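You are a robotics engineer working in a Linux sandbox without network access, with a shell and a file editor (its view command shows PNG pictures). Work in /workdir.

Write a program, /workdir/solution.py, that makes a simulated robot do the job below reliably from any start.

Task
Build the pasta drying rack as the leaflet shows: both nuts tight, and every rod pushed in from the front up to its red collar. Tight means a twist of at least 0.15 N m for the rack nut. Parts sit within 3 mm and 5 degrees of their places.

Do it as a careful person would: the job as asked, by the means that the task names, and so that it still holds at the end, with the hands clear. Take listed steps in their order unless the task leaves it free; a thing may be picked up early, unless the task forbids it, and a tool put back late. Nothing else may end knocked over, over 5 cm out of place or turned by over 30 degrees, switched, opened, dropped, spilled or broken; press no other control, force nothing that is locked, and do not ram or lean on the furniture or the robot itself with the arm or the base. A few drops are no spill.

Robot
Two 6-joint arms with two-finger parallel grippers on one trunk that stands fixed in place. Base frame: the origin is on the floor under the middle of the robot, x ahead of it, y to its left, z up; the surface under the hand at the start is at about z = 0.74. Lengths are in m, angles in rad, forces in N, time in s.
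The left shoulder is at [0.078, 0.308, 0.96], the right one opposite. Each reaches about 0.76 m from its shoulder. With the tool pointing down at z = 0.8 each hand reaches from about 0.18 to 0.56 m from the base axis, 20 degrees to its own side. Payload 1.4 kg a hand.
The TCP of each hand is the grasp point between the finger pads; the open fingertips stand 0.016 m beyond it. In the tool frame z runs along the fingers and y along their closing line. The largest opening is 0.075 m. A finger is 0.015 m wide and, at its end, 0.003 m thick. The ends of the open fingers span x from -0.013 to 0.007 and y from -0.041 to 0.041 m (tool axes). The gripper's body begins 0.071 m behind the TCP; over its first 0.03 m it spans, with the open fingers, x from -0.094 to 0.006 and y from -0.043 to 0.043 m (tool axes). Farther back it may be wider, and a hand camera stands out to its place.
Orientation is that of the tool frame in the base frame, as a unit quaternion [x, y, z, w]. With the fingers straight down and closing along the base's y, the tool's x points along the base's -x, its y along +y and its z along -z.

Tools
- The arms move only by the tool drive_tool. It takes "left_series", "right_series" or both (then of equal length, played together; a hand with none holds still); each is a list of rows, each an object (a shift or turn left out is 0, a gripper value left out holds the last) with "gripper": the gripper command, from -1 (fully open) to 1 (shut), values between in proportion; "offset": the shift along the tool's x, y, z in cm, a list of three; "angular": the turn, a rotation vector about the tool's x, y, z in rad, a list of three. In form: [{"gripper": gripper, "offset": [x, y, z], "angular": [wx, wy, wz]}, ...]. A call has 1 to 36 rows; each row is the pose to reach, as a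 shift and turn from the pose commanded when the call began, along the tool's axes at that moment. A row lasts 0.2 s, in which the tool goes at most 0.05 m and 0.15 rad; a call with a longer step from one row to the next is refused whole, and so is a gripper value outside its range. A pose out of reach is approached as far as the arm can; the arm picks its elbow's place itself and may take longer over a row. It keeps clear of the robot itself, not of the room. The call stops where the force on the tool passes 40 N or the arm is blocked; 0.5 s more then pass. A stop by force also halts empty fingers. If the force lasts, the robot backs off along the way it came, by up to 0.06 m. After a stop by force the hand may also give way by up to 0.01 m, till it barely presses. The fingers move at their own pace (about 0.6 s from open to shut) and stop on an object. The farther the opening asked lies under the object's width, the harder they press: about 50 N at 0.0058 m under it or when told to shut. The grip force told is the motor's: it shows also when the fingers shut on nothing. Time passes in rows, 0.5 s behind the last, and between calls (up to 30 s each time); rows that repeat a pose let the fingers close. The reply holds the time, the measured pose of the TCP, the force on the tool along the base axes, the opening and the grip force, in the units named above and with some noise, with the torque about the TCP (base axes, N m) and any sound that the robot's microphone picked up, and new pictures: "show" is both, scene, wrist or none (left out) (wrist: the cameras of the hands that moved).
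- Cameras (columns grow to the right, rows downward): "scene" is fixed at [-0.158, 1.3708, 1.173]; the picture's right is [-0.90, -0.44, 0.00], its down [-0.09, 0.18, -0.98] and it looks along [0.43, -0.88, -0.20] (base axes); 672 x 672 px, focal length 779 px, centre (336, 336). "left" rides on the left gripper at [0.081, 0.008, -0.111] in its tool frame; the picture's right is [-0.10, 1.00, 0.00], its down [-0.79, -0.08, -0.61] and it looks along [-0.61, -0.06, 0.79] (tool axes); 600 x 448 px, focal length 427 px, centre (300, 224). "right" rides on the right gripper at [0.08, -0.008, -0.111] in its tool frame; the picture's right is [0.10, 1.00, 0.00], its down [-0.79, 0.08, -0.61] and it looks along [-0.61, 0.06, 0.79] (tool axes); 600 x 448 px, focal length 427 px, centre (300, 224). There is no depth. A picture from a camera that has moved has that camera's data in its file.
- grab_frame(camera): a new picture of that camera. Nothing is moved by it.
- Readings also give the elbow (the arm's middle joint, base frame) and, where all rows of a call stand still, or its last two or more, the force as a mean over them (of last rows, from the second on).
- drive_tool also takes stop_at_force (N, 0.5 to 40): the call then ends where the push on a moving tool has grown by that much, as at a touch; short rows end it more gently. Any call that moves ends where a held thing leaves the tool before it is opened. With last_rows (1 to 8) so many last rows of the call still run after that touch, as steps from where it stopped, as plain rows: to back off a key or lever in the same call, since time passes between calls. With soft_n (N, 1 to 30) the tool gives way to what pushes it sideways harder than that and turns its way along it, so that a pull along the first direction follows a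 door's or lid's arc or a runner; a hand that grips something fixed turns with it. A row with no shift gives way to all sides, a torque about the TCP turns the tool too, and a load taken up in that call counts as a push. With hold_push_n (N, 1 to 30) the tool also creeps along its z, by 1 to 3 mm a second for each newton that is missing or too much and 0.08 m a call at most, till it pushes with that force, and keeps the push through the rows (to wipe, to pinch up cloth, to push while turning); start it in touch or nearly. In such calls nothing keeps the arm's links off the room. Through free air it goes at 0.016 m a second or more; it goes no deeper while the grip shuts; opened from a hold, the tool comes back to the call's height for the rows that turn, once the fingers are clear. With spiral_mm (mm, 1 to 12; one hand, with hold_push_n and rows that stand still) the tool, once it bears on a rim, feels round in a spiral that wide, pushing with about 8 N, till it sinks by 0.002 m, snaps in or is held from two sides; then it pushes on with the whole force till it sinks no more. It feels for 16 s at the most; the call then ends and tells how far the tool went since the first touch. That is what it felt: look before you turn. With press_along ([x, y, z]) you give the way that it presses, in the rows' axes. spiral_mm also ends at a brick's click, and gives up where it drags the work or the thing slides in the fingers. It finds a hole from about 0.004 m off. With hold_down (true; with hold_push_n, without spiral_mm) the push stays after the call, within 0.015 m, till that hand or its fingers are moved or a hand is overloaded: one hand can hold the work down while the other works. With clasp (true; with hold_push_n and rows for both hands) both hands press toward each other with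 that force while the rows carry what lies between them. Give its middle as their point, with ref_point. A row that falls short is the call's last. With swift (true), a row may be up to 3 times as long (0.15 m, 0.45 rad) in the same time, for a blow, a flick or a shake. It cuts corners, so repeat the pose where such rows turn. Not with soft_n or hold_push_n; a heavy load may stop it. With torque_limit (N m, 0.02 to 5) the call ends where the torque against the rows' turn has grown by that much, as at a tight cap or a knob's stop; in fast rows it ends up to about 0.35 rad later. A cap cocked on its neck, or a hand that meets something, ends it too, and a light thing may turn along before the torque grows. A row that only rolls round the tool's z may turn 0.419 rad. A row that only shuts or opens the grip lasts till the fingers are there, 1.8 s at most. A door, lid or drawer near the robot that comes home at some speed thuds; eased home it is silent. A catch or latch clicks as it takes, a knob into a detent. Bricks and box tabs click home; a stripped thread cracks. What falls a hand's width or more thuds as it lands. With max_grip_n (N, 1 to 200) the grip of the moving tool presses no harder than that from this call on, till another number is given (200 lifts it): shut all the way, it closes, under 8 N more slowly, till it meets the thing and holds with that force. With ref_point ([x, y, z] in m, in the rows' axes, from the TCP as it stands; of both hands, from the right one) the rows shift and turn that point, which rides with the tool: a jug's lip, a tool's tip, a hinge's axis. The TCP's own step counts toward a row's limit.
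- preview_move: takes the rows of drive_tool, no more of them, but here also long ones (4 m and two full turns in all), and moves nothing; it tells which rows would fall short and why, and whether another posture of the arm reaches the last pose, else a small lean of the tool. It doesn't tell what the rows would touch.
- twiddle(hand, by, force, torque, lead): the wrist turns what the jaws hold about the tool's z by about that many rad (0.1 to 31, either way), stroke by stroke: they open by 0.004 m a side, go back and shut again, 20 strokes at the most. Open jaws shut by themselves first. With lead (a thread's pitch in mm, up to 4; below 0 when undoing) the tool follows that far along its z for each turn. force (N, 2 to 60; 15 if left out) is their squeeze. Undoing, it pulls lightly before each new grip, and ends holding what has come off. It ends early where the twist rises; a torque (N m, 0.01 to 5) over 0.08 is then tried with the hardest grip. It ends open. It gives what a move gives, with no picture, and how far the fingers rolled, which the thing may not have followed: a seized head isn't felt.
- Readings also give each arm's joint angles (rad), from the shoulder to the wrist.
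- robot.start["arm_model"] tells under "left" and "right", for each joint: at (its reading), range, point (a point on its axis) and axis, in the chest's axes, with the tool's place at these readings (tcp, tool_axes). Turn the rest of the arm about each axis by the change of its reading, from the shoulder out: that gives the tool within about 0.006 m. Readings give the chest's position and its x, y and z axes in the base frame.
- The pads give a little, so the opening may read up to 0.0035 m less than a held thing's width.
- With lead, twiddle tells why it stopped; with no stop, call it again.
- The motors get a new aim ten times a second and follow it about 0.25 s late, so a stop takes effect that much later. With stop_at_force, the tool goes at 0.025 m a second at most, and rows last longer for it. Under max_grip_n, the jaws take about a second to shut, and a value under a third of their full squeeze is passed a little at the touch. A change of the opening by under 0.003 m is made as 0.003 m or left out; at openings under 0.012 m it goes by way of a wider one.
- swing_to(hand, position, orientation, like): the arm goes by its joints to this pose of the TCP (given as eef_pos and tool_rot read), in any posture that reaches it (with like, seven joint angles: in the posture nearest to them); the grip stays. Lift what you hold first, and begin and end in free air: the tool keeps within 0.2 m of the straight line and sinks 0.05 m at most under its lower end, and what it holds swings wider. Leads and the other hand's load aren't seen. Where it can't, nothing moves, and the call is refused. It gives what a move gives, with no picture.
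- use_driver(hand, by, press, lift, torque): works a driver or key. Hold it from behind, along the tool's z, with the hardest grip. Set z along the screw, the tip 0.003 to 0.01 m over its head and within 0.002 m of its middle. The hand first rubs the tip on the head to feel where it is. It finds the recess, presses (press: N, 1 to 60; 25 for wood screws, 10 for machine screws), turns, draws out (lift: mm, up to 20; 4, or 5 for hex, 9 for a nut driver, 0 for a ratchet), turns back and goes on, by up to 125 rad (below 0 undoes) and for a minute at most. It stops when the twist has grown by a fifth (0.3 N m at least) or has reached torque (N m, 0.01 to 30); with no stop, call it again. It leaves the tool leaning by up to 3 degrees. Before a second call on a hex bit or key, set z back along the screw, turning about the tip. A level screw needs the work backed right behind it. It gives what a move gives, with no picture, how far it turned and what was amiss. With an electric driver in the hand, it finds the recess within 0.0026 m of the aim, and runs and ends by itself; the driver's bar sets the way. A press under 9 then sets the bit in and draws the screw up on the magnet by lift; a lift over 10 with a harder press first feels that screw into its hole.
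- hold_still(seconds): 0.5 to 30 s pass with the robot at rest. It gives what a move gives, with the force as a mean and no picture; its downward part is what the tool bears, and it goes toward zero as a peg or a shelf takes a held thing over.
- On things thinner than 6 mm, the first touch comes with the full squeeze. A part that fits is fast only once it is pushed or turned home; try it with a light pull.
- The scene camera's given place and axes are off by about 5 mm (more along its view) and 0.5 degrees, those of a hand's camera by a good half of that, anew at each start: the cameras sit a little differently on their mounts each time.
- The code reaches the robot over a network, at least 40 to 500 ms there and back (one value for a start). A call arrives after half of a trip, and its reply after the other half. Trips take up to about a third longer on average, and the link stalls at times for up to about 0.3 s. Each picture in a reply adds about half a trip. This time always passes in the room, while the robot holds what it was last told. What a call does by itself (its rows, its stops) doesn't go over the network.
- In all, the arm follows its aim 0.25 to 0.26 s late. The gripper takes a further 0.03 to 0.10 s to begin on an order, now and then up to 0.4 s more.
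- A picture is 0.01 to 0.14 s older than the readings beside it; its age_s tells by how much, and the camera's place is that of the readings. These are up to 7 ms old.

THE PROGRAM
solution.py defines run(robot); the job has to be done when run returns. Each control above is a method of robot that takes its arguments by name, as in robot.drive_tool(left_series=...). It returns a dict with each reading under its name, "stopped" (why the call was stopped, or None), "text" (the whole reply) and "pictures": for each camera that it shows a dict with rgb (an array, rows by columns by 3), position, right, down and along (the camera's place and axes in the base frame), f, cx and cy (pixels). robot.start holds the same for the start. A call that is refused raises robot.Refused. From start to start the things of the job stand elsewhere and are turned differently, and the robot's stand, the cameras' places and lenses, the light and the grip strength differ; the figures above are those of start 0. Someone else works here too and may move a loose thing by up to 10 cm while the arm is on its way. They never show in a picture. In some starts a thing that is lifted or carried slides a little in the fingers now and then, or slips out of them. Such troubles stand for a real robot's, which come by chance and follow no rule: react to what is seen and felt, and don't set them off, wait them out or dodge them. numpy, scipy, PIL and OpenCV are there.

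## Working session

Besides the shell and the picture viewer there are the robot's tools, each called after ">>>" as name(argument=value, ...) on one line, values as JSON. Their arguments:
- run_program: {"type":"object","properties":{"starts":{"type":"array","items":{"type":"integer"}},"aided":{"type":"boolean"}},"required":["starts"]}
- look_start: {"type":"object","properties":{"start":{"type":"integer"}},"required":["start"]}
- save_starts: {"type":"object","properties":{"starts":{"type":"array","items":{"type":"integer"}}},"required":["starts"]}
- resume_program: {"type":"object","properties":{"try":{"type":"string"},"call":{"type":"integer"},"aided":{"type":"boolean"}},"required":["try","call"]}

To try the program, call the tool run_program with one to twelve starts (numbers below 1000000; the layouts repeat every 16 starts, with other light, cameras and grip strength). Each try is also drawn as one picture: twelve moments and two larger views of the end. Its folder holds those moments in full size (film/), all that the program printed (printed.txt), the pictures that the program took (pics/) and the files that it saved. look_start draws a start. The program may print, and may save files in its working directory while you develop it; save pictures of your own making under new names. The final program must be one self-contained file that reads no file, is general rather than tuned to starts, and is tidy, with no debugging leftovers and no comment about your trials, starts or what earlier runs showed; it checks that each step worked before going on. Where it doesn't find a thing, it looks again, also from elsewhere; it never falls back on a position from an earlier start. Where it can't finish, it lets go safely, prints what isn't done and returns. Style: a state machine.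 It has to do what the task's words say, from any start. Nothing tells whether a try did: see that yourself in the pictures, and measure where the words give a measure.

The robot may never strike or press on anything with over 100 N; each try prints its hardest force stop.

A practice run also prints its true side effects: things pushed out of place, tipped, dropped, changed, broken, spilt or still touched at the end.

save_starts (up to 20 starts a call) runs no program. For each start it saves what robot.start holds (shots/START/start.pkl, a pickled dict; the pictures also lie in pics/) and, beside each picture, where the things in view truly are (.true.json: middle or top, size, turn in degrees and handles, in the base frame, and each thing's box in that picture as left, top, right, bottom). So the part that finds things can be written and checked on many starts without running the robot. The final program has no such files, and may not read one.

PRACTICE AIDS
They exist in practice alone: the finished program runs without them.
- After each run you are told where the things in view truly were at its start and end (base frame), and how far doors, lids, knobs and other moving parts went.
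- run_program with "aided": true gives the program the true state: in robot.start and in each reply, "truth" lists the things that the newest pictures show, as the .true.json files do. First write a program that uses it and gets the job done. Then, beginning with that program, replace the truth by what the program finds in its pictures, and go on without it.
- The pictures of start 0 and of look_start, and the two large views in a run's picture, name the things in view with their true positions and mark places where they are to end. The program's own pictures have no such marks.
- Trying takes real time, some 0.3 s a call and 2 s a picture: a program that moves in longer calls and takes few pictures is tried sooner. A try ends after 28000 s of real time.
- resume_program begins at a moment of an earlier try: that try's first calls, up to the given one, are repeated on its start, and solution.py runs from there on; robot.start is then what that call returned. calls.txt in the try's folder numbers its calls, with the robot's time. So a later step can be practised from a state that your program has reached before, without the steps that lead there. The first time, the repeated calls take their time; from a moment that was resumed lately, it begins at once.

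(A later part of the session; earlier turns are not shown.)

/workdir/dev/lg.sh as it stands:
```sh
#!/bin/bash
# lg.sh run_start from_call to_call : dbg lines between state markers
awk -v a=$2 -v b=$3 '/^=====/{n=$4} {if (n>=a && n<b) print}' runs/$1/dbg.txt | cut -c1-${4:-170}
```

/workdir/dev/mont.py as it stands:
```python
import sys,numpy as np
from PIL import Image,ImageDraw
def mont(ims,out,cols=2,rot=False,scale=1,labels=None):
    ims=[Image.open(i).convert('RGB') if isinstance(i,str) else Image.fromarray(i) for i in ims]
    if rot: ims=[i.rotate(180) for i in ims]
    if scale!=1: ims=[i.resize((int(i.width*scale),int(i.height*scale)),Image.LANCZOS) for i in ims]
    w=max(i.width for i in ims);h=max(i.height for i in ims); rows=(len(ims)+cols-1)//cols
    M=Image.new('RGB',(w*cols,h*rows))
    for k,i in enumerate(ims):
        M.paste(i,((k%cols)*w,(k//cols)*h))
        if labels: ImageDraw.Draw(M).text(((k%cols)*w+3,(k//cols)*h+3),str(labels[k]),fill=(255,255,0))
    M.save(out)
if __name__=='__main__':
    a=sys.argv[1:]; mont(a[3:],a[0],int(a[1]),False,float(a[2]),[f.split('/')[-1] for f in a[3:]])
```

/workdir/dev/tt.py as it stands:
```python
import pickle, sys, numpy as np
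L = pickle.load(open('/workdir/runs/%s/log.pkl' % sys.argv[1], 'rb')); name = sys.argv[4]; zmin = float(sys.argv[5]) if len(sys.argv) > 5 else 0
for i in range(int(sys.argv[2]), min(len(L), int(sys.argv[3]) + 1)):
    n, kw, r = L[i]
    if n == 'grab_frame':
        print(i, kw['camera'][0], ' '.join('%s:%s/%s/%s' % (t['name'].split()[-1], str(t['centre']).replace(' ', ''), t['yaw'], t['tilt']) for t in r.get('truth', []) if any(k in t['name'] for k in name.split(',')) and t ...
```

>>> run_program(starts=[48,49,51,52,53,55,57,58,60,61,62,63], aided=true)

```text
start 48: the program ran to its end; ended at 2269 s after 974 calls; force stops 0; side effects: none; picture: runs/024_start48/film.png
truly, at the start (base frame, m): rack base middle [0.381, -0.014, 0.754], turned 89.0 degrees; rack post middle [0.501, 0.163, 0.87], turned -69.0 degrees; rack post middle [0.567, -0.005, 0.87], turned -69.0 degrees; rack beam middle [0.259, 0.018, 0.752], turned -95.0 degrees; drying rod middle [0.492, 0.373, 0.759], turned -105.0 degrees; drying rod middle [0.483, 0.339, 0.759], turned -105.0 degrees; drying rod middle [0.475, 0.308, 0.759], turned -105.0 degrees; drying rod middle [0.466, 0.276, 0.759], turned -105.0 degrees; drying rod middle [0.433, -0.31, 0.759], turned -105.0 degrees; drying rod middle [0.425, -0.342, 0.759], turned -105.0 degrees; drying rod middle [0.416, -0.374, 0.759], turned -105.0 degrees; drying rod middle [0.407, -0.406, 0.759], turned -105.0 degrees; drying rod middle [0.398, -0.439, 0.759], turned -105.0 degrees; rack nut middle [0.253, 0.316, 0.75], turned -93.0 degrees; rack nut middle [0.246, -0.226, 0.75], turned -104.0 degrees; rod cradle middle [0.416, -0.374, 0.75], turned -105.0 degrees
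truly, at the end (base frame, m): rack base middle [0.381, -0.014, 0.754], turned 89.0 degrees; rack post middle [0.383, 0.172, 0.872], turned -2.0 degrees; rack post middle [0.379, -0.2, 0.872], turned -2.0 degrees; rack beam middle [0.381, -0.014, 0.97], turned -91.0 degrees; drying rod middle [0.383, 0.138, 0.97], turned -91.0 degrees; drying rod middle [0.382, 0.1, 0.97], turned -91.0 degrees; drying rod middle [0.382, 0.062, 0.97], turned -91.0 degrees; drying rod middle [0.381, 0.024, 0.97], turned -91.0 degrees; drying rod middle [0.381, -0.014, 0.97], turned -91.0 degrees; drying rod middle [0.381, -0.052, 0.97], turned -91.0 degrees; drying rod middle [0.38, -0.09, 0.97], turned -91.0 degrees; drying rod middle [0.38, -0.128, 0.97], turned -91.0 degrees; drying rod middle [0.379, -0.166, 0.97], turned -91.0 degrees; rack nut middle [0.383, 0.172, 0.992], turned 180.0 degrees; rack nut middle [0.379, -0.2, 0.992], turned 96.0 degrees; rod cradle middle [0.416, -0.375, 0.75], turned -105.0 degrees
BEAM: the left arm finds no way to a pose
The rack is built.

start 49: the program ran to its end; ended at 2494 s after 1227 calls; force stops 1, the hardest at 40 N; side effects: none; picture: runs/024_start49/film.png
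truly, at the start (base frame, m): rack base middle [0.381, 0.093, 0.754], turned -89.0 degrees; rack post middle [0.512, 0.266, 0.87], turned -83.0 degrees; rack post middle [0.533, 0.087, 0.87], turned -83.0 degrees; rack beam middle [0.247, 0.085, 0.752], turned -86.0 degrees; drying rod middle [0.349, 0.527, 0.759], turned -61.0 degrees; drying rod middle [0.366, 0.497, 0.759], turned -61.0 degrees; drying rod middle [0.382, 0.468, 0.759], turned -61.0 degrees; drying rod middle [0.398, 0.439, 0.759], turned -61.0 degrees; drying rod middle [0.428, -0.209, 0.759], turned -101.0 degrees; drying rod middle [0.421, -0.241, 0.759], turned -101.0 degrees; drying rod middle [0.415, -0.274, 0.759], turned -101.0 degrees; drying rod middle [0.408, -0.306, 0.759], turned -101.0 degrees; drying rod middle [0.402, -0.34, 0.759], turned -101.0 degrees; rack nut middle [0.214, 0.418, 0.75], turned 84.0 degrees; rack nut middle [0.211, -0.165, 0.75], turned -74.0 degrees; rod cradle middle [0.415, -0.274, 0.75], turned -101.0 degrees
truly, at the end (base frame, m): rack base middle [0.381, 0.093, 0.754], turned -89.0 degrees; rack post middle [0.377, 0.279, 0.872], turned -90.0 degrees; rack post middle [0.385, -0.093, 0.872], turned 179.0 degrees; rack beam middle [0.382, 0.093, 0.97], turned -89.0 degrees; drying rod middle [0.377, 0.245, 0.97], turned -88.0 degrees; drying rod middle [0.378, 0.207, 0.97], turned -88.0 degrees; drying rod middle [0.38, 0.169, 0.97], turned -89.0 degrees; drying rod middle [0.38, 0.131, 0.97], turned -88.0 degrees; drying rod middle [0.381, 0.093, 0.97], turned -88.0 degrees; drying rod middle [0.382, 0.055, 0.97], turned -88.0 degrees; drying rod middle [0.383, 0.017, 0.969], turned -89.0 degrees; drying rod middle [0.384, -0.021, 0.969], turned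 -89.0 degrees; drying rod middle [0.385, -0.059, 0.969], turned -89.0 degrees; rack nut middle [0.377, 0.279, 0.992], turned 98.0 degrees; rack nut middle [0.385, -0.093, 0.992], turned 131.0 degrees; rod cradle middle [0.375, 0.489, 0.75], turned -61.0 degrees
ROD: the rod catches in its hole
ROD: the rod catches in its hole
ROD: the rod catches in its hole
ROD: the rod catches in its hole
The rack is built.

start 51: the program ran to its end; ended at 1960 s after 944 calls; force stops 0; side effects: none; picture: runs/024_start51/film.png
truly, at the start (base frame, m): rack base middle [0.475, 0.031, 0.754], turned -89.0 degrees; rack post middle [0.674, 0.164, 0.87], turned -108.0 degrees; rack post middle [0.62, -0.007, 0.87], turned -108.0 degrees; rack beam middle [0.368, 0.031, 0.752], turned -85.0 degrees; drying rod middle [0.548, 0.418, 0.759], turned -90.0 degrees; drying rod middle [0.548, 0.384, 0.759], turned -90.0 degrees; drying rod middle [0.548, 0.351, 0.759], turned -90.0 degrees; drying rod middle [0.548, 0.318, 0.759], turned -90.0 degrees; drying rod middle [0.487, -0.255, 0.759], turned -82.0 degrees; drying rod middle [0.492, -0.288, 0.759], turned -82.0 degrees; drying rod middle [0.496, -0.321, 0.759], turned -82.0 degrees; drying rod middle [0.501, -0.353, 0.759], turned -82.0 degrees; drying rod middle [0.505, -0.387, 0.759], turned -82.0 degrees; rack nut middle [0.329, 0.3, 0.75], turned -79.0 degrees; rack nut middle [0.313, -0.265, 0.75], turned -97.0 degrees; rod cradle middle [0.496, -0.321, 0.75], turned -82.0 degrees
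truly, at the end (base frame, m): rack base middle [0.475, 0.031, 0.754], turned -89.0 degrees; rack post middle [0.473, 0.217, 0.872], turned -91.0 degrees; rack post middle [0.478, -0.155, 0.872], turned 179.0 degrees; rack beam middle [0.475, 0.03, 0.97], turned -89.0 degrees; drying rod middle [0.473, 0.182, 0.97], turned -89.0 degrees; drying rod middle [0.474, 0.144, 0.97], turned -89.0 degrees; drying rod middle [0.474, 0.106, 0.97], turned -89.0 degrees; drying rod middle [0.475, 0.068, 0.97], turned -89.0 degrees; drying rod middle [0.475, 0.03, 0.97], turned -89.0 degrees; drying rod middle [0.476, -0.008, 0.97], turned -89.0 degrees; drying rod middle [0.476, -0.046, 0.97], turned -89.0 degrees; drying rod middle [0.477, -0.084, 0.97], turned -90.0 degrees; drying rod middle [0.477, -0.122, 0.97], turned -89.0 degrees; rack nut middle [0.473, 0.217, 0.992], turned -116.0 degrees; rack nut middle [0.478, -0.155, 0.992], turned -126.0 degrees; rod cradle middle [0.497, -0.321, 0.75], turned -82.0 degrees
The rack is built.

start 52: the program ran to its end; ended at 556 s after 237 calls; force stops 0; side effects: none; picture: runs/024_start52/film.png
truly, at the start (base frame, m): rack base middle [0.47, 0.021, 0.754], turned -85.0 degrees; rack post middle [0.682, 0.083, 0.87], turned -113.0 degrees; rack post middle [0.611, -0.083, 0.87], turned -113.0 degrees; rack beam middle [0.323, 0.028, 0.752], turned 95.0 degrees; drying rod middle [0.522, 0.4, 0.759], turned -94.0 degrees; drying rod middle [0.52, 0.366, 0.759], turned -94.0 degrees; drying rod middle [0.518, 0.333, 0.759], turned -94.0 degrees; drying rod middle [0.515, 0.3, 0.759], turned -94.0 degrees; drying rod middle [0.474, -0.314, 0.759], turned -91.0 degrees; drying rod middle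 [0.474, -0.347, 0.759], turned -91.0 degrees; drying rod middle [0.473, -0.38, 0.759], turned -91.0 degrees; drying rod middle [0.472, -0.413, 0.759], turned -91.0 degrees; drying rod middle [0.471, -0.447, 0.759], turned -91.0 degrees; rack nut middle [0.344, 0.312, 0.75], turned -88.0 degrees; rack nut middle [0.389, -0.234, 0.75], turned 46.0 degrees; rod cradle middle [0.519, 0.35, 0.75], turned -94.0 degrees
truly, at the end (base frame, m): rack base middle [0.47, 0.021, 0.754], turned -85.0 degrees; rack post middle [0.453, 0.207, 0.872], turned -85.0 degrees; rack post middle [0.545, -0.011, 0.781], turned -92.0 degrees; rack beam middle [0.323, 0.028, 0.752], turned 95.0 degrees; drying rod middle [0.522, 0.4, 0.759], turned -94.0 degrees; drying rod middle [0.52, 0.366, 0.759], turned -94.0 degrees; drying rod middle [0.518, 0.333, 0.759], turned -94.0 degrees; drying rod middle [0.515, 0.3, 0.759], turned -94.0 degrees; drying rod middle [0.474, -0.314, 0.759], turned -91.0 degrees; drying rod middle [0.474, -0.347, 0.759], turned -91.0 degrees; drying rod middle [0.473, -0.38, 0.759], turned -91.0 degrees; drying rod middle [0.472, -0.413, 0.759], turned -91.0 degrees; drying rod middle [0.471, -0.447, 0.759], turned -91.0 degrees; rack nut middle [0.344, 0.312, 0.75], turned -88.0 degrees; rack nut middle [0.389, -0.234, 0.75], turned 46.0 degrees; rod cradle middle [0.473, -0.381, 0.75], turned -91.0 degrees
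POST: the post slipped out of the left hand
POST: a post is missing
POST: a post is missing
POST: a post is missing
SEARCH: row 1 steps farther than a row can; nothing moved
SEARCH: row 1 steps farther than a row can; nothing moved
SEARCH: row 1 steps farther than a row can; nothing moved
Not done: 1 x post, 1 x beam, 2 x nut, 9 x rod

start 53: the program ran to its end; ended at 2186 s after 1130 calls; force stops 0; side effects: rack rod2 is still touched; picture: runs/024_start53/film.png
truly, at the start (base frame, m): rack base middle [0.368, 0.14, 0.754], turned -90.0 degrees; rack post middle [0.587, 0.223, 0.87], turned -107.0 degrees; rack post middle [0.534, 0.051, 0.87], turned -107.0 degrees; rack beam middle [0.243, 0.123, 0.752], turned -100.0 degrees; drying rod middle [0.369, 0.548, 0.759], turned -79.0 degrees; drying rod middle [0.376, 0.514, 0.759], turned -79.0 degrees; drying rod middle [0.382, 0.482, 0.759], turned -79.0 degrees; drying rod middle [0.388, 0.449, 0.759], turned -79.0 degrees; drying rod middle [0.439, -0.142, 0.759], turned -106.0 degrees; drying rod middle [0.43, -0.173, 0.759], turned -106.0 degrees; drying rod middle [0.421, -0.205, 0.759], turned -106.0 degrees; drying rod middle [0.413, -0.237, 0.759], turned -106.0 degrees; drying rod middle [0.403, -0.27, 0.759], turned -106.0 degrees; rack nut middle [0.198, 0.451, 0.75], turned -92.0 degrees; rod cradle middle [0.421, -0.206, 0.75], turned -106.0 degrees; rod cradle middle [0.379, 0.498, 0.75], turned -79.0 degrees
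truly, at the end (base frame, m): rack base middle [0.406, 0.141, 0.754], turned -92.0 degrees; rack post middle [0.414, 0.327, 0.872], turned -94.0 degrees; rack post middle [0.399, -0.045, 0.872], turned 176.0 degrees; rack beam middle [0.407, 0.141, 0.97], turned 88.0 degrees; drying rod middle [0.413, 0.293, 0.97], turned -92.0 degrees; drying rod middle [0.411, 0.255, 0.97], turned -92.0 degrees; drying rod middle [0.244, 0.224, 0.969], turned -92.0 degrees; drying rod middle [0.388, 0.449, 0.759], turned -80.0 degrees; drying rod middle [0.407, 0.141, 0.97], turned -92.0 degrees; drying rod middle [0.406, 0.103, 0.97], turned -92.0 degrees; drying rod middle [0.405, 0.065, 0.97], turned -92.0 degrees; drying rod middle [0.403, 0.027, 0.97], turned -92.0 degrees; drying rod middle [0.402, -0.011, 0.97], turned -92.0 degrees; rack nut middle [0.415, 0.326, 0.992], turned -53.0 degrees; rack nut middle [0.4, -0.045, 0.992], turned -121.0 degrees; rod cradle middle [0.38, 0.498, 0.75], turned -80.0 degrees
NUT: the nut is not where it was
ROD: the rod catches in its hole
ROD: the rod catches in its hole
ROD: the rod catches in its hole
ROD: the rod catches in its hole
ROD: the rod catches in its hole
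ROD: the rod catches in its hole
ROD: the rod catches in its hole
Not done: 2 x rod

start 55: the program ran to its end; ended at 746 s after 304 calls; force stops 0; side effects: rack beam is still touched; picture: runs/024_start55/film.png
truly, at the start (base frame, m): rack base middle [0.377, -0.053, 0.754], turned -101.0 degrees; rack post middle [0.52, 0.04, 0.87], turned -90.0 degrees; rack post middle [0.52, -0.14, 0.87], turned -90.0 degrees; rack beam middle [0.607, -0.143, 0.752], turned -83.0 degrees; drying rod middle [0.427, 0.342, 0.759], turned -82.0 degrees; drying rod middle [0.432, 0.308, 0.759], turned -82.0 degrees; drying rod middle [0.437, 0.275, 0.759], turned -82.0 degrees; drying rod middle [0.442, 0.242, 0.759], turned -82.0 degrees; drying rod middle [0.395, -0.351, 0.759], turned -91.0 degrees; drying rod middle [0.395, -0.384, 0.759], turned -91.0 degrees; drying rod middle [0.394, -0.417, 0.759], turned -91.0 degrees; drying rod middle [0.393, -0.45, 0.759], turned -91.0 degrees; drying rod middle [0.393, -0.484, 0.759], turned -91.0 degrees; rack nut middle [0.23, 0.258, 0.75], turned -68.0 degrees; rack nut middle [0.218, -0.356, 0.75], turned -121.0 degrees; rod cradle middle [0.435, 0.292, 0.75], turned -82.0 degrees
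truly, at the end (base frame, m): rack base middle [0.344, -0.332, 0.754], turned -118.0 degrees; rack post middle [0.432, -0.168, 0.872], turned -118.0 degrees; rack post middle [0.243, -0.5, 0.874], turned -29.0 degrees; rack beam middle [0.158, -0.335, 0.953], turned -67.0 degrees; drying rod middle [0.427, 0.342, 0.759], turned -82.0 degrees; drying rod middle [0.432, 0.308, 0.759], turned -82.0 degrees; drying rod middle [0.437, 0.275, 0.759], turned -82.0 degrees; drying rod middle [0.442, 0.242, 0.759], turned -82.0 degrees; drying rod middle [0.362, -0.536, 0.759], turned -64.0 degrees; drying rod middle [0.375, -0.566, 0.759], turned -64.0 degrees; drying rod middle [0.388, -0.596, 0.759], turned -64.0 degrees; drying rod middle [0.402, -0.626, 0.759], turned -64.0 degrees; drying rod middle [0.416, -0.656, 0.759], turned -64.0 degrees; rack nut middle [0.23, 0.258, 0.75], turned -68.0 degrees; rack nut middle [0.218, -0.356, 0.75], turned -121.0 degrees; rod cradle middle [0.387, -0.597, 0.75], turned -64.0 degrees
BEAM: the beam did not stay in its place
BEAM: a beam is missing
SEARCH: row 1 steps farther than a row can; nothing moved
SEARCH: row 1 steps farther than a row can; nothing moved
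SEARCH: row 1 steps farther than a row can; nothing moved
SEARCH: row 1 steps farther than a row can; nothing moved
SEARCH: row 1 steps farther than a row can; nothing moved
Not done: 1 x beam, 2 x nut, 9 x rod

start 57: the program ran to its end; ended at 2071 s after 1126 calls; force stops 0; side effects: none; picture: runs/024_start57/film.png
truly, at the start (base frame, m): rack base middle [0.442, 0.152, 0.754], turned 94.0 degrees; rack post middle [0.648, 0.208, 0.87], turned -110.0 degrees; rack post middle [0.587, 0.039, 0.87], turned -110.0 degrees; rack beam middle [0.303, 0.15, 0.752], turned -91.0 degrees; drying rod middle [0.457, 0.555, 0.759], turned -80.0 degrees; drying rod middle [0.463, 0.521, 0.759], turned -80.0 degrees; drying rod middle [0.469, 0.489, 0.759], turned -80.0 degrees; drying rod middle [0.475, 0.457, 0.759], turned -80.0 degrees; drying rod middle [0.487, -0.14, 0.759], turned -101.0 degrees; drying rod middle [0.48, -0.173, 0.759], turned -101.0 degrees; drying rod middle [0.474, -0.205, 0.759], turned -101.0 degrees; drying rod middle [0.468, -0.238, 0.759], turned -101.0 degrees; drying rod middle [0.462, -0.271, 0.759], turned -101.0 degrees; rack nut middle [0.288, 0.45, 0.75], turned -78.0 degrees; rack nut middle [0.297, -0.151, 0.75], turned -102.0 degrees; rod cradle middle [0.474, -0.206, 0.75], turned -101.0 degrees
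truly, at the end (base frame, m): rack base middle [0.442, 0.152, 0.754], turned 94.0 degrees; rack post middle [0.427, 0.337, 0.872], turned -87.0 degrees; rack post middle [0.456, -0.033, 0.872], turned -177.0 degrees; rack beam middle [0.442, 0.152, 0.97], turned 95.0 degrees; drying rod middle [0.433, 0.265, 0.97], turned -86.0 degrees; drying rod middle [0.436, 0.227, 0.97], turned -85.0 degrees; drying rod middle [0.439, 0.189, 0.97], turned -86.0 degrees; drying rod middle [0.442, 0.152, 0.97], turned -85.0 degrees; drying rod middle [0.43, 0.303, 0.97], turned -85.0 degrees; drying rod middle [0.444, 0.114, 0.97], turned -85.0 degrees; drying rod middle [0.448, 0.076, 0.97], turned -85.0 degrees; drying rod middle [0.451, 0.038, 0.97], turned -85.0 degrees; drying rod middle [0.454, 0.0, 0.97], turned -85.0 degrees; rack nut middle [0.427, 0.337, 0.992], turned -89.0 degrees; rod cradle middle [0.466, 0.512, 0.75], turned -80.0 degrees; rod cradle middle [0.474, -0.209, 0.75], turned -101.0 degrees
NUT: the nut is not where it was
ROD: the rod catches in its hole
ROD: the rod catches in its hole
ROD: the rod catches in its hole
The rack is built.

start 58: the program ran to its end; ended at 2141 s after 959 calls; force stops 0; side effects: none; picture: runs/024_start58/film.png
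truly, at the start (base frame, m): rack base middle [0.474, 0.03, 0.754], turned -89.0 degrees; rack post middle [0.643, 0.094, 0.87], turned -100.0 degrees; rack post middle [0.611, -0.084, 0.87], turned -100.0 degrees; rack beam middle [0.373, -0.021, 0.752], turned -91.0 degrees; drying rod middle [0.532, 0.418, 0.759], turned -89.0 degrees; drying rod middle [0.533, 0.384, 0.759], turned -89.0 degrees; drying rod middle [0.534, 0.351, 0.759], turned -89.0 degrees; drying rod middle [0.534, 0.318, 0.759], turned -89.0 degrees; drying rod middle [0.584, -0.284, 0.759], turned -101.0 degrees; drying rod middle [0.578, -0.316, 0.759], turned -101.0 degrees; drying rod middle [0.571, -0.349, 0.759], turned -101.0 degrees; drying rod middle [0.565, -0.381, 0.759], turned -101.0 degrees; drying rod middle [0.559, -0.415, 0.759], turned -101.0 degrees; rack nut middle [0.375, 0.22, 0.75], turned 28.0 degrees; rack nut middle [0.375, -0.291, 0.75], turned 158.0 degrees; rod cradle middle [0.533, 0.368, 0.75], turned -89.0 degrees
truly, at the end (base frame, m): rack base middle [0.474, 0.03, 0.754], turned -89.0 degrees; rack post middle [0.47, 0.216, 0.872], turned -90.0 degrees; rack post middle [0.479, -0.156, 0.872], turned -91.0 degrees; rack beam middle [0.475, 0.029, 0.97], turned 91.0 degrees; drying rod middle [0.471, 0.181, 0.969], turned -89.0 degrees; drying rod middle [0.472, 0.143, 0.969], turned -89.0 degrees; drying rod middle [0.473, 0.105, 0.969], turned -89.0 degrees; drying rod middle [0.474, 0.067, 0.97], turned -89.0 degrees; drying rod middle [0.475, 0.029, 0.969], turned -88.0 degrees; drying rod middle [0.476, -0.008, 0.969], turned -89.0 degrees; drying rod middle [0.477, -0.047, 0.969], turned -89.0 degrees; drying rod middle [0.478, -0.084, 0.969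], turned -89.0 degrees; drying rod middle [0.479, -0.123, 0.969], turned -88.0 degrees; rack nut middle [0.47, 0.216, 0.992], turned 28.0 degrees; rack nut middle [0.479, -0.156, 0.992], turned 170.0 degrees; rod cradle middle [0.536, 0.363, 0.75], turned -89.0 degrees
The rack is built.

start 60: the program ran to its end; ended at 1548 s after 711 calls; force stops 0; side effects: none; picture: runs/024_start60/film.png
truly, at the start (base frame, m): rack base middle [0.383, 0.125, 0.754], turned 91.0 degrees; rack post middle [0.561, 0.122, 0.87], turned -109.0 degrees; rack post middle [0.502, -0.048, 0.87], turned -109.0 degrees; rack beam middle [0.239, 0.098, 0.752], turned -91.0 degrees; drying rod middle [0.426, 0.494, 0.759], turned -96.0 degrees; drying rod middle [0.423, 0.46, 0.759], turned -96.0 degrees; drying rod middle [0.419, 0.427, 0.759], turned -96.0 degrees; drying rod middle [0.416, 0.395, 0.759], turned -96.0 degrees; drying rod middle [0.43, -0.169, 0.759], turned -100.0 degrees; drying rod middle [0.424, -0.201, 0.759], turned -100.0 degrees; drying rod middle [0.418, -0.234, 0.759], turned -100.0 degrees; drying rod middle [0.412, -0.266, 0.759], turned -100.0 degrees; drying rod middle [0.406, -0.3, 0.759], turned -100.0 degrees; rack nut middle [0.26, 0.415, 0.75], turned -112.0 degrees; rack nut middle [0.211, -0.197, 0.75], turned -82.0 degrees; rod cradle middle [0.418, -0.234, 0.75], turned -100.0 degrees
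truly, at the end (base frame, m): rack base middle [0.385, 0.097, 0.754], turned 91.0 degrees; rack post middle [0.383, 0.282, 0.872], turned -91.0 degrees; rack post middle [0.387, -0.089, 0.872], turned -1.0 degrees; rack beam middle [0.385, 0.097, 0.97], turned -89.0 degrees; drying rod middle [0.426, 0.494, 0.759], turned -96.0 degrees; drying rod middle [0.423, 0.46, 0.759], turned -96.0 degrees; drying rod middle [0.419, 0.427, 0.759], turned -96.0 degrees; drying rod middle [0.416, 0.395, 0.759], turned -96.0 degrees; drying rod middle [0.429, -0.171, 0.759], turned -100.0 degrees; drying rod middle [0.385, 0.059, 0.97], turned -89.0 degrees; drying rod middle [0.386, 0.021, 0.97], turned -89.0 degrees; drying rod middle [0.386, -0.017, 0.97], turned -89.0 degrees; drying rod middle [0.387, -0.055, 0.97], turned -89.0 degrees; rack nut middle [0.383, 0.282, 0.992], turned 161.0 degrees; rack nut middle [0.387, -0.089, 0.992], turned 169.0 degrees; rod cradle middle [0.421, 0.445, 0.75], turned -96.0 degrees
ROD: the left arm finds no way to a pose
ROD: the left arm finds no way to a pose
ROD: the left arm finds no way to a pose
ROD: the left arm finds no way to a pose
ROD: the left arm finds no way to a pose
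ROD: the right arm finds no way to a pose
ROD: the left arm finds no way to a pose
Not done: 5 x rod

start 61: the program ran to its end; ended at 2282 s after 933 calls; force stops 0; side effects: none; picture: runs/024_start61/film.png
truly, at the start (base frame, m): rack base middle [0.373, 0.001, 0.754], turned -87.0 degrees; rack post middle [0.55, 0.02, 0.87], turned -92.0 degrees; rack post middle [0.542, -0.16, 0.87], turned -92.0 degrees; rack beam middle [0.229, 0.007, 0.752], turned -90.0 degrees; drying rod middle [0.431, 0.431, 0.759], turned -108.0 degrees; drying rod middle [0.421, 0.399, 0.759], turned -108.0 degrees; drying rod middle [0.41, 0.367, 0.759], turned -108.0 degrees; drying rod middle [0.4, 0.336, 0.759], turned -108.0 degrees; drying rod middle [0.394, -0.281, 0.759], turned -91.0 degrees; drying rod middle [0.394, -0.314, 0.759], turned -91.0 degrees; drying rod middle [0.393, -0.347, 0.759], turned -91.0 degrees; drying rod middle [0.393, -0.38, 0.759], turned -91.0 degrees; drying rod middle [0.392, -0.414, 0.759], turned -91.0 degrees; rack nut middle [0.234, 0.292, 0.75], turned -71.0 degrees; rack nut middle [0.228, -0.253, 0.75], turned -92.0 degrees; rod cradle middle [0.393, -0.348, 0.75], turned -91.0 degrees
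truly, at the end (base frame, m): rack base middle [0.373, 0.001, 0.754], turned -87.0 degrees; rack post middle [0.364, 0.186, 0.872], turned -179.0 degrees; rack post middle [0.382, -0.185, 0.872], turned -89.0 degrees; rack beam middle [0.373, 0.0, 0.97], turned -87.0 degrees; drying rod middle [0.365, 0.152, 0.969], turned -87.0 degrees; drying rod middle [0.368, 0.114, 0.969], turned -87.0 degrees; drying rod middle [0.37, 0.076, 0.969], turned -87.0 degrees; drying rod middle [0.372, 0.038, 0.97], turned -87.0 degrees; drying rod middle [0.373, 0.0, 0.97], turned -87.0 degrees; drying rod middle [0.375, -0.038, 0.97], turned -87.0 degrees; drying rod middle [0.377, -0.076, 0.97], turned -87.0 degrees; drying rod middle [0.379, -0.114, 0.97], turned -87.0 degrees; drying rod middle [0.381, -0.152, 0.97], turned -87.0 degrees; rack nut middle [0.364, 0.186, 0.992], turned 22.0 degrees; rack nut middle [0.382, -0.185, 0.992], turned -157.0 degrees; rod cradle middle [0.416, 0.379, 0.75], turned -108.0 degrees
NUT: the left arm finds no way to a pose
NUT: the left arm finds no way to a pose
NUT: the left arm finds no way to a pose
NUT: the left arm finds no way to a pose
NUT: the left arm finds no way to a pose
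The rack is built.

start 62: the program ran to its end; ended at 2351 s after 1298 calls; force stops 0; side effects: none; picture: runs/024_start62/film.png
truly, at the start (base frame, m): rack base middle [0.498, 0.167, 0.754], turned -91.0 degrees; rack post middle [0.649, 0.161, 0.87], turned -96.0 degrees; rack post middle [0.631, -0.018, 0.87], turned -96.0 degrees; rack beam middle [0.337, 0.121, 0.752], turned -97.0 degrees; drying rod middle [0.541, 0.564, 0.759], turned -82.0 degrees; drying rod middle [0.545, 0.53, 0.759], turned -82.0 degrees; drying rod middle [0.55, 0.497, 0.759], turned -82.0 degrees; drying rod middle [0.554, 0.464, 0.759], turned -82.0 degrees; drying rod middle [0.574, -0.164, 0.759], turned -111.0 degrees; drying rod middle [0.562, -0.195, 0.759], turned -111.0 degrees; drying rod middle [0.55, -0.226, 0.759], turned -111.0 degrees; drying rod middle [0.538, -0.256, 0.759], turned -111.0 degrees; drying rod middle [0.526, -0.288, 0.759], turned -111.0 degrees; rack nut middle [0.386, 0.42, 0.75], turned -89.0 degrees; rack nut middle [0.41, -0.14, 0.75], turned -98.0 degrees; post rest middle [0.64, 0.071, 0.753], turned -96.0 degrees
truly, at the end (base frame, m): rack base middle [0.499, 0.135, 0.754], turned -92.0 degrees; rack post middle [0.505, 0.32, 0.872], turned -93.0 degrees; rack post middle [0.494, -0.051, 0.872], turned -93.0 degrees; rack beam middle [0.5, 0.135, 0.97], turned 88.0 degrees; drying rod middle [0.504, 0.287, 0.97], turned -92.0 degrees; drying rod middle [0.503, 0.249, 0.97], turned -92.0 degrees; drying rod middle [0.502, 0.211, 0.97], turned -92.0 degrees; drying rod middle [0.501, 0.173, 0.97], turned -92.0 degrees; drying rod middle [0.5, 0.135, 0.97], turned -92.0 degrees; drying rod middle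 [0.498, 0.097, 0.97], turned -92.0 degrees; drying rod middle [0.496, 0.059, 0.97], turned -92.0 degrees; drying rod middle [0.496, 0.021, 0.97], turned -92.0 degrees; drying rod middle [0.495, -0.017, 0.97], turned -92.0 degrees; rack nut middle [0.505, 0.32, 0.992], turned -69.0 degrees; rack nut middle [0.494, -0.051, 0.992], turned -65.0 degrees; rod cradle middle [0.549, 0.508, 0.75], turned -82.0 degrees
POST: the post does not go into its socket
ROD: the rod cannot be lined up
ROD: the rod catches in its hole
The rack is built.

start 63: the program ran to its end; ended at 2333 s after 1408 calls; force stops 0; side effects: rack rod0 is still touched; picture: runs/024_start63/film.png
truly, at the start (base frame, m): rack base middle [0.508, -0.013, 0.754], turned -89.0 degrees; rack post middle [0.616, 0.11, 0.87], turned -89.0 degrees; rack post middle [0.619, -0.07, 0.87], turned -89.0 degrees; rack beam middle [0.356, -0.005, 0.752], turned -95.0 degrees; drying rod middle [0.575, 0.41, 0.759], turned -104.0 degrees; drying rod middle [0.567, 0.377, 0.759], turned -104.0 degrees; drying rod middle [0.558, 0.345, 0.759], turned -104.0 degrees; drying rod middle [0.55, 0.313, 0.759], turned -104.0 degrees; drying rod middle [0.578, -0.313, 0.759], turned -100.0 degrees; drying rod middle [0.573, -0.346, 0.759], turned -100.0 degrees; drying rod middle [0.567, -0.378, 0.759], turned -100.0 degrees; drying rod middle [0.561, -0.411, 0.759], turned -100.0 degrees; drying rod middle [0.555, -0.445, 0.759], turned -100.0 degrees; rack nut middle [0.373, 0.258, 0.75], turned -109.0 degrees; rack nut middle [0.353, -0.294, 0.75], turned -152.0 degrees; rod cradle middle [0.563, 0.362, 0.75], turned -104.0 degrees
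truly, at the end (base frame, m): rack base middle [0.508, -0.013, 0.754], turned -89.0 degrees; rack post middle [0.504, 0.173, 0.872], turned -90.0 degrees; rack post middle [0.511, -0.199, 0.872], turned -91.0 degrees; rack beam middle [0.507, -0.013, 0.97], turned 91.0 degrees; drying rod middle [0.356, 0.098, 0.966], turned -89.0 degrees; drying rod middle [0.57, 0.38, 0.759], turned -104.0 degrees; drying rod middle [0.562, 0.348, 0.759], turned -104.0 degrees; drying rod middle [0.554, 0.316, 0.759], turned -104.0 degrees; drying rod middle [0.507, -0.013, 0.969], turned -89.0 degrees; drying rod middle [0.508, -0.051, 0.969], turned -89.0 degrees; drying rod middle [0.509, -0.089, 0.969], turned -89.0 degrees; drying rod middle [0.509, -0.127, 0.969], turned -89.0 degrees; drying rod middle [0.51, -0.165, 0.969], turned -89.0 degrees; rack nut middle [0.504, 0.173, 0.992], turned -159.0 degrees; rack nut middle [0.511, -0.199, 0.992], turned 63.0 degrees; post rest middle [0.617, 0.02, 0.753], turned -89.0 degrees
BEAM: the beam does not go over the studs
NUT: the nut is not where it was
NUT: the nut has shifted in the hand
NUT: the nut does not go over the stud
ROD: the rod catches in its hole
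ROD: the rod catches in its hole
ROD: the rod catches in its hole
ROD: the rod catches in its hole
ROD: the rod catches in its hole
ROD: the rod catches in its hole
ROD: the rod catches in its hole
Not done: 4 x rod
```

```bash
cd /workdir; grep -h "^real" runs/024_*/dbg.txt | tr '\n' ';'; echo; for s in 49 53 57 63; do echo "## $s"; grep -E "^(===== ROD|threaded|stage|!!!|watch|recovered|rod )" runs/024_start$s/dbg.txt | awk '/^===== ROD/{on=1} on' | cut -c1-70 | awk '/^stage/{printf "%s/%s ", $2,$4; next} /^threaded/{printf "T%s/%s ", $(NF-2), $NF; next} /^watch/{printf "w(%s %s %s) ", $4,$6,$7; next} /^rod/{printf "h%.3f %s ", $2, $3; next} /^=====/{printf "\nc%s ", $4; next} {printf "!! "}'; echo; done
```

```text
real s 2429 calls 974;real s 2780 calls 1227;real s 2296 calls 944;real s 900 calls 234;real s 2507 calls 1130;real s 1147 calls 299;real s 2552 calls 1126;real s 2296 calls 959;real s 1642 calls 711;real s 2456 calls 933;real s 2651 calls 1298;real s 2658 calls 1408;
## 49

c588 h-0.152 right w(-23.17 22 0.11) T12.6/-0.6 105.0/-0.6 80.0/-0.1 55.0/-0.0 30.0/-0.2 8.0/0.2 
c648 h-0.114 right w(-20.07 22 0.11) T11.2/0.2 105.0/-0.4 80.0/-0.3 55.0/-0.4 30.0/-0.3 8.0/0.2 
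c704 h-0.076 right w(-16.4 22 0.11) T11.2/-0.3 105.0/-0.3 80.0/-0.1 55.0/-0.2 30.0/0.7 8.0/0.5 
c753 h-0.038 right w(0.29 10 0.11) T11.7/0.3 105.0/0.3 80.0/0.3 55.0/0.3 30.0/0.8 8.0/0.9 
c812 h0.000 right w(-7.27 22 0.11) T11.5/-0.0 105.0/-0.1 80.0/-0.0 55.0/-0.1 30.0/0.1 8.0/0.3 
c861 h0.152 left w(22.51 22 0.11) T10.7/0.2 105.0/-0.3 80.0/0.3 55.0/0.3 30.0/inf !! 
c904 h0.152 left w(9.96 22 0.11) T10.7/0.3 105.0/0.2 80.0/0.3 55.0/0.9 30.0/0.4 8.0/inf !! 
c943 h0.152 left w(-2.59 10 0.11) T11.3/0.2 105.0/-0.2 80.0/-0.1 55.0/-0.0 30.0/inf !! 
c976 h0.152 left w(22.41 22 0.11) T10.9/-0.2 105.0/0.3 80.0/0.3 55.0/1.6 30.0/inf !! 
c1010 h0.152 left w(22.41 22 0.11) T11.1/-0.1 105.0/0.6 80.0/0.0 55.0/0.3 30.0/0.3 8.0/0.3 
c1054 h0.114 left w(20.55 22 0.11) T11.2/0.4 105.0/0.4 80.0/0.4 55.0/0.3 30.0/0.1 8.0/1.1 
c1104 h0.076 left w(18.51 22 0.11) T11.5/0.2 105.0/0.2 80.0/0.1 55.0/1.0 30.0/0.2 8.0/0.1 
c1157 h0.038 left w(28.74 22 0.11) T11.5/0.1 105.0/-0.1 80.0/-0.0 55.0/0.0 30.0/0.1 8.0/0.1 w(0.0 50 0) w(0.0 50 0) w(0.0 10 0) w(0.0 35 0) w(0.0 35 0) w(0.0 10 0) 
## 53

c524 h-0.152 right w(-4.77 10 0.11) T10.9/0.4 105.0/0.1 80.0/0.2 55.0/0.1 30.0/0.2 8.0/0.1 
c576 h-0.114 right w(-13.32 10 0.11) T11.3/-0.1 105.0/-0.1 80.0/-0.0 55.0/-0.1 30.0/-0.1 8.0/-0.2 
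c623 h-0.076 right w(-9.04 22 0.11) T11.8/-0.8 105.0/-0.7 80.0/-0.7 55.0/-0.6 30.0/-0.6 8.0/-0.7 
c673 h-0.038 right w(-4.41 22 0.11) T10.8/0.1 105.0/-0.0 80.0/-0.0 55.0/-0.0 30.0/-0.1 8.0/-0.1 
c721 h0.000 left w(14.11 22 0.11) T10.8/0.1 105.0/0.1 80.0/0.1 55.0/0.0 30.0/0.0 8.0/0.1 
c780 h0.152 left w(-3.48 22 0.11) T11.1/-0.6 105.0/-0.6 80.0/-0.6 55.0/-0.6 30.0/-0.6 8.0/-0.6 
c835 h0.114 left w(7.45 22 0.11) T11.2/-0.1 105.0/0.0 80.0/-0.0 55.0/0.1 30.0/-0.0 8.0/0.7 
c896 h0.076 left w(5.74 22 0.11) T11.6/0.4 105.0/0.2 80.0/inf !! 
c935 h0.076 left w(5.74 22 0.11) T11.3/-0.0 105.0/-0.1 80.0/0.1 55.0/inf !! 
c979 h0.076 left w(5.75 22 0.11) T11.3/-0.0 105.0/-0.1 80.0/inf !! 
c1013 h0.076 left w(18.34 10 0.11) T11.2/-0.0 105.0/2.6 80.0/inf !! 
c1046 h0.076 left w(5.83 22 0.11) T11.0/-0.0 105.0/inf !! 
c1076 h0.076 left w(5.81 10 0.11) T11.0/0.4 105.0/inf !! 
c1100 h0.076 left w(5.59 22 0.11) T11.8/0.6 105.0/2.9 80.0/inf !! 
## 57

c489 h-0.152 right w(0.03 10 0.11) T11.1/-0.5 105.0/-0.6 80.0/-0.6 55.0/-0.6 30.0/-0.6 8.0/-0.7 
c540 h-0.114 right w(3.56 10 0.11) T10.9/-0.9 105.0/-0.7 80.0/-0.7 55.0/-0.7 30.0/-0.7 8.0/-0.6 
c596 h-0.076 right w(-17.54 22 0.05) T10.4/-0.3 105.0/-0.4 80.0/-0.4 55.0/-0.3 30.0/-0.3 8.0/-0.3 
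c646 h-0.038 right w(-0.84 10 0.05) T10.4/0.3 105.0/0.3 80.0/0.2 55.0/0.2 30.0/0.1 8.0/0.1 
c694 h0.000 left w(24.84 22 0.11) T11.2/0.1 105.0/0.0 80.0/0.2 55.0/0.1 30.0/inf !! 
c734 h0.152 left w(8.46 10 0.05) T11.8/-0.0 105.0/0.1 80.0/0.2 55.0/0.2 30.0/0.2 8.0/0.4 
c783 h0.000 left w(24.79 22 0.11) T11.5/-0.1 105.0/-1.0 80.0/-1.0 55.0/-1.0 30.0/-1.0 8.0/-0.9 
c851 h0.114 left w(6.58 22 0.11) T11.3/0.7 105.0/-0.7 80.0/-1.4 55.0/-1.4 30.0/-0.4 8.0/-0.8 
c903 h0.076 left w(16.98 22 0.11) T12.4/-1.3 105.0/-1.3 80.0/-1.3 55.0/-1.2 30.0/-1.2 8.0/-1.0 
c954 h0.038 left w(14.75 22 0.11) T12.4/0.0 105.0/-0.2 80.0/-0.1 55.0/-0.1 30.0/inf !! 
c1003 h0.038 left w(27.39 22 0.11) T10.9/-0.1 105.0/-0.1 80.0/-0.1 55.0/-0.2 30.0/inf !! 
c1056 h0.038 left w(14.92 22 0.11) T12.5/0.7 105.0/0.1 80.0/0.2 55.0/0.2 30.0/0.2 8.0/0.3 w(0.0 50 0) w(0.0 50 0) w(0.0 22 0) w(0.0 35 0.05) w(0.0 35 0) w(0.0 10 0) 
## 63

c735 h-0.152 right w(-8.36 22 0.11) T11.3/-0.0 105.0/0.0 80.0/-0.0 55.0/-0.1 30.0/-0.0 8.0/-0.1 
c803 h-0.114 right w(-5.93 22 0.11) T11.4/0.0 105.0/0.2 80.0/0.2 55.0/0.2 30.0/0.2 8.0/0.1 
c856 h-0.076 right w(-15.8 22 0.11) T12.4/-0.0 105.0/0.0 80.0/-0.0 55.0/-0.0 30.0/0.0 8.0/0.0 
c920 h-0.038 right w(-12.93 22 0.11) T12.9/0.0 105.0/0.0 80.0/0.0 55.0/0.1 30.0/0.0 8.0/0.0 
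c974 h0.000 right w(2.69 10 0.11) T10.6/0.3 105.0/0.1 80.0/0.2 55.0/0.4 30.0/0.4 8.0/0.6 
c1032 h0.152 left w(19.92 22 0.11) T12.0/-0.5 105.0/-0.4 80.0/0.6 55.0/0.6 30.0/inf !! 
c1084 h0.152 left w(19.88 22 0.11) T12.5/-0.3 105.0/-0.2 80.0/0.7 55.0/0.7 30.0/inf !! 
c1135 h0.152 left w(-5.15 10 0.11) T13.0/-0.1 105.0/0.0 80.0/0.3 55.0/inf !! 
c1167 h0.152 left w(-5.12 10 0.11) T11.9/-0.0 105.0/0.3 80.0/inf !! 
c1224 h0.152 left w(7.36 10 0.11) T10.7/-1.3 105.0/0.2 80.0/0.2 55.0/inf !! 
c1265 !! !! h0.152 left w(19.91 22 0.11) T11.3/-0.6 105.0/-0.6 80.0/0.6 55.0/0.6 30.0/inf !! 
c1346 h0.114 left w(4.72 22 0.19) T11.6/0.4 105.0/0.5 80.0/0.1 55.0/0.1 30.0/inf !! 
```

```bash
cd /workdir; dev/lg.sh 024_start53 896 935 190 | grep -E "pic|stage" | tail -7; dev/lg.sh 024_start63 1032 1084 190 | grep -E "pic|stage" | tail -7;  dev/lg.sh 024_start49 861 904 190 | grep -E "pic|stage" | tail -5
```

```text
  pic 207 c929 right jump [-0.1  0.   0.1] [ 0.01 -0.01  0.02] 0.6s base:7/7 beam:40/56 post:41/43 nut:21/28 rod:24/24,48/67,70/84,62/75,66/75,40/52,32/57
stage 105.0 sway 0.2 [-106.4    0.1   -1.6]
  pic 208 c931 right jump [-0.1  0.1  0.1] [ 0.02 -0.01  0.03] 0.7s base:7/7 beam:38/55 post:40/42 nut:23/28 rod:22/24,53/67,71/84,47/60,66/75,38/46,19/69
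  pic 209 c932 scene jump [-0. -0. -0.] [0. 0. 0.] 0.5s base:59/62 beam:12/23 rest:68/69 post:55/71,83/86 nut:23/32 rod:2/29,74/99,12/43,18/44,6/28,9/31,30/78,20/33,12/38
stage 80.0 sway inf [-82.9  -0.1  -2. ]
  pic 210 c934 left jump [-0.1 -0.1  0.1] [-0.01  0.04  0.02] 0.6s base:57/57 beam:6/13 rest:23/33 post:41/48,73/77 rod:15/20,72/80,13/13,26/27,20/25,8/25,5/5,23/25
  pic 211 c935 scene jump [-0. -0. -0.] [ 0. -0.  0.] 0.5s base:61/62 beam:11/21 rest:68/69 post:54/74,84/86 nut:23/32 rod:5/24,74/99,9/37,12/44,6/28,4/21,34/77,8/24,27/63
  pic 212 c1078 scene jump [ 0. -0. -0.] [0. 0. 0.] 0.6s base:43/48 beam:22/56 rest:98/98 post:23/25,77/80 nut:9/13,22/28 rod:29/59,13/31,6/32,25/97,28/97,35/97,10/26,23/61,20/20
stage 55.0 sway 0.6 [-55.5  -0.5  -2.7]
  pic 213 c1080 right jump [-0.2  0.1  0.3] [ 0.05 -0.04  0.04] 1.2s beam:30/54 post:6/7 nut:25/26 rod:34/36,32/33,37/39,34/37,6/69
  pic 214 c1081 scene jump [ 0. -0.  0.] [ 0.  0. -0.] 0.4s base:42/48 beam:8/42 rest:98/98 post:23/25,77/80 nut:25/28 rod:29/56,10/25,10/31,27/97,26/97,36/97,6/21,16/60,20/20
stage 30.0 sway inf [-30.4  -0.4  -2.5]
  pic 215 c1083 left jump [-0.3 -0.4 -0.1] [-0.17  0.07 -0.02] 0.5s base:45/61 beam:17/34 rest:46/49 post:31/37 rod:36/47,20/22,35/42,79/97,64/75,75/85,13/16,28/31,9/10
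  pic 216 c1084 scene jump [-0. -0. -0.] [-0. -0.  0.] 0.3s base:43/48 beam:25/57 rest:98/98 post:26/28,76/80 nut:20/28,21/27 rod:53/89,29/53,26/53,27/97,29/97,32/97,28/53,43/61,32/50
  pic 186 c900 right jump [-0.1 -0.1  0.1] [-0.01  0.02 -0.06] 1.5s beam:27/49 post:3/4 nut:17/23 rod:22/26,46/56,34/37,51/62,10/61
  pic 187 c901 scene jump [-0.   0.   0.1] [ 0. -0.  0.] 0.4s base:48/54 beam:16/30 rest:98/98 post:53/55,80/86 nut:27/28 rod:19/31,15/33,35/56,10/23,21/29,63/94,75/93,66/97,13/59
stage 30.0 sway inf [-33.8  -0.2  -1.7]
  pic 188 c903 left jump [ 0.2  0.  -0.5] [-0.12  0.15 -0.17] 0.5s base:40/55 beam:1/10 rest:25/36 post:22/23 rod:4/5,19/23,21/29,9/10,72/97,72/97,70/88,26/26
  pic 189 c904 scene jump [-0.  -0.   0.1] [0. 0. 0.] 0.5s base:50/54 beam:47/87 rest:98/98 post:59/65,74/86 nut:26/30,25/28 rod:17/33,16/37,44/71,27/27,19/30,64/94,76/93,66/97,37/57
```

```bash
cd /workdir; python3 dev/mont.py /tmp/m.png 2 1.0 runs/024_start53/fit/207.jpg runs/024_start53/fit/208.jpg runs/024_start63/fit/213.jpg runs/024_start49/fit/186.jpg; python3 dev/tt.py 024_start53 929 932 rod 0.85 | tr ' ' '\n' | grep "0.2[0-9]*,0.2\|0.3[0-9]*,0.2"; python3 dev/tt.py 024_start63 1080 1080 rod,beam 0.85
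```

```text
rod:[0.3,0.221,0.969]/-92.0/90
rod:[0.324,0.22,0.969]/-92.0/89
rod:[0.324,0.22,0.969]/-92.0/89
1080 r beam:[0.508,-0.013,0.97]/91.0/180 rod:[0.48,0.138,0.969]/-89.0/89 rod:[0.508,-0.013,0.97]/-89.0/90 rod:[0.509,-0.051,0.97]/-89.0/90 rod:[0.51,-0.089,0.97]/-89.0/90 rod:[0.511,-0.127,0.97]/-89.0/90 rod:[0.511,-0.165,0.97]/-89.0/90
```

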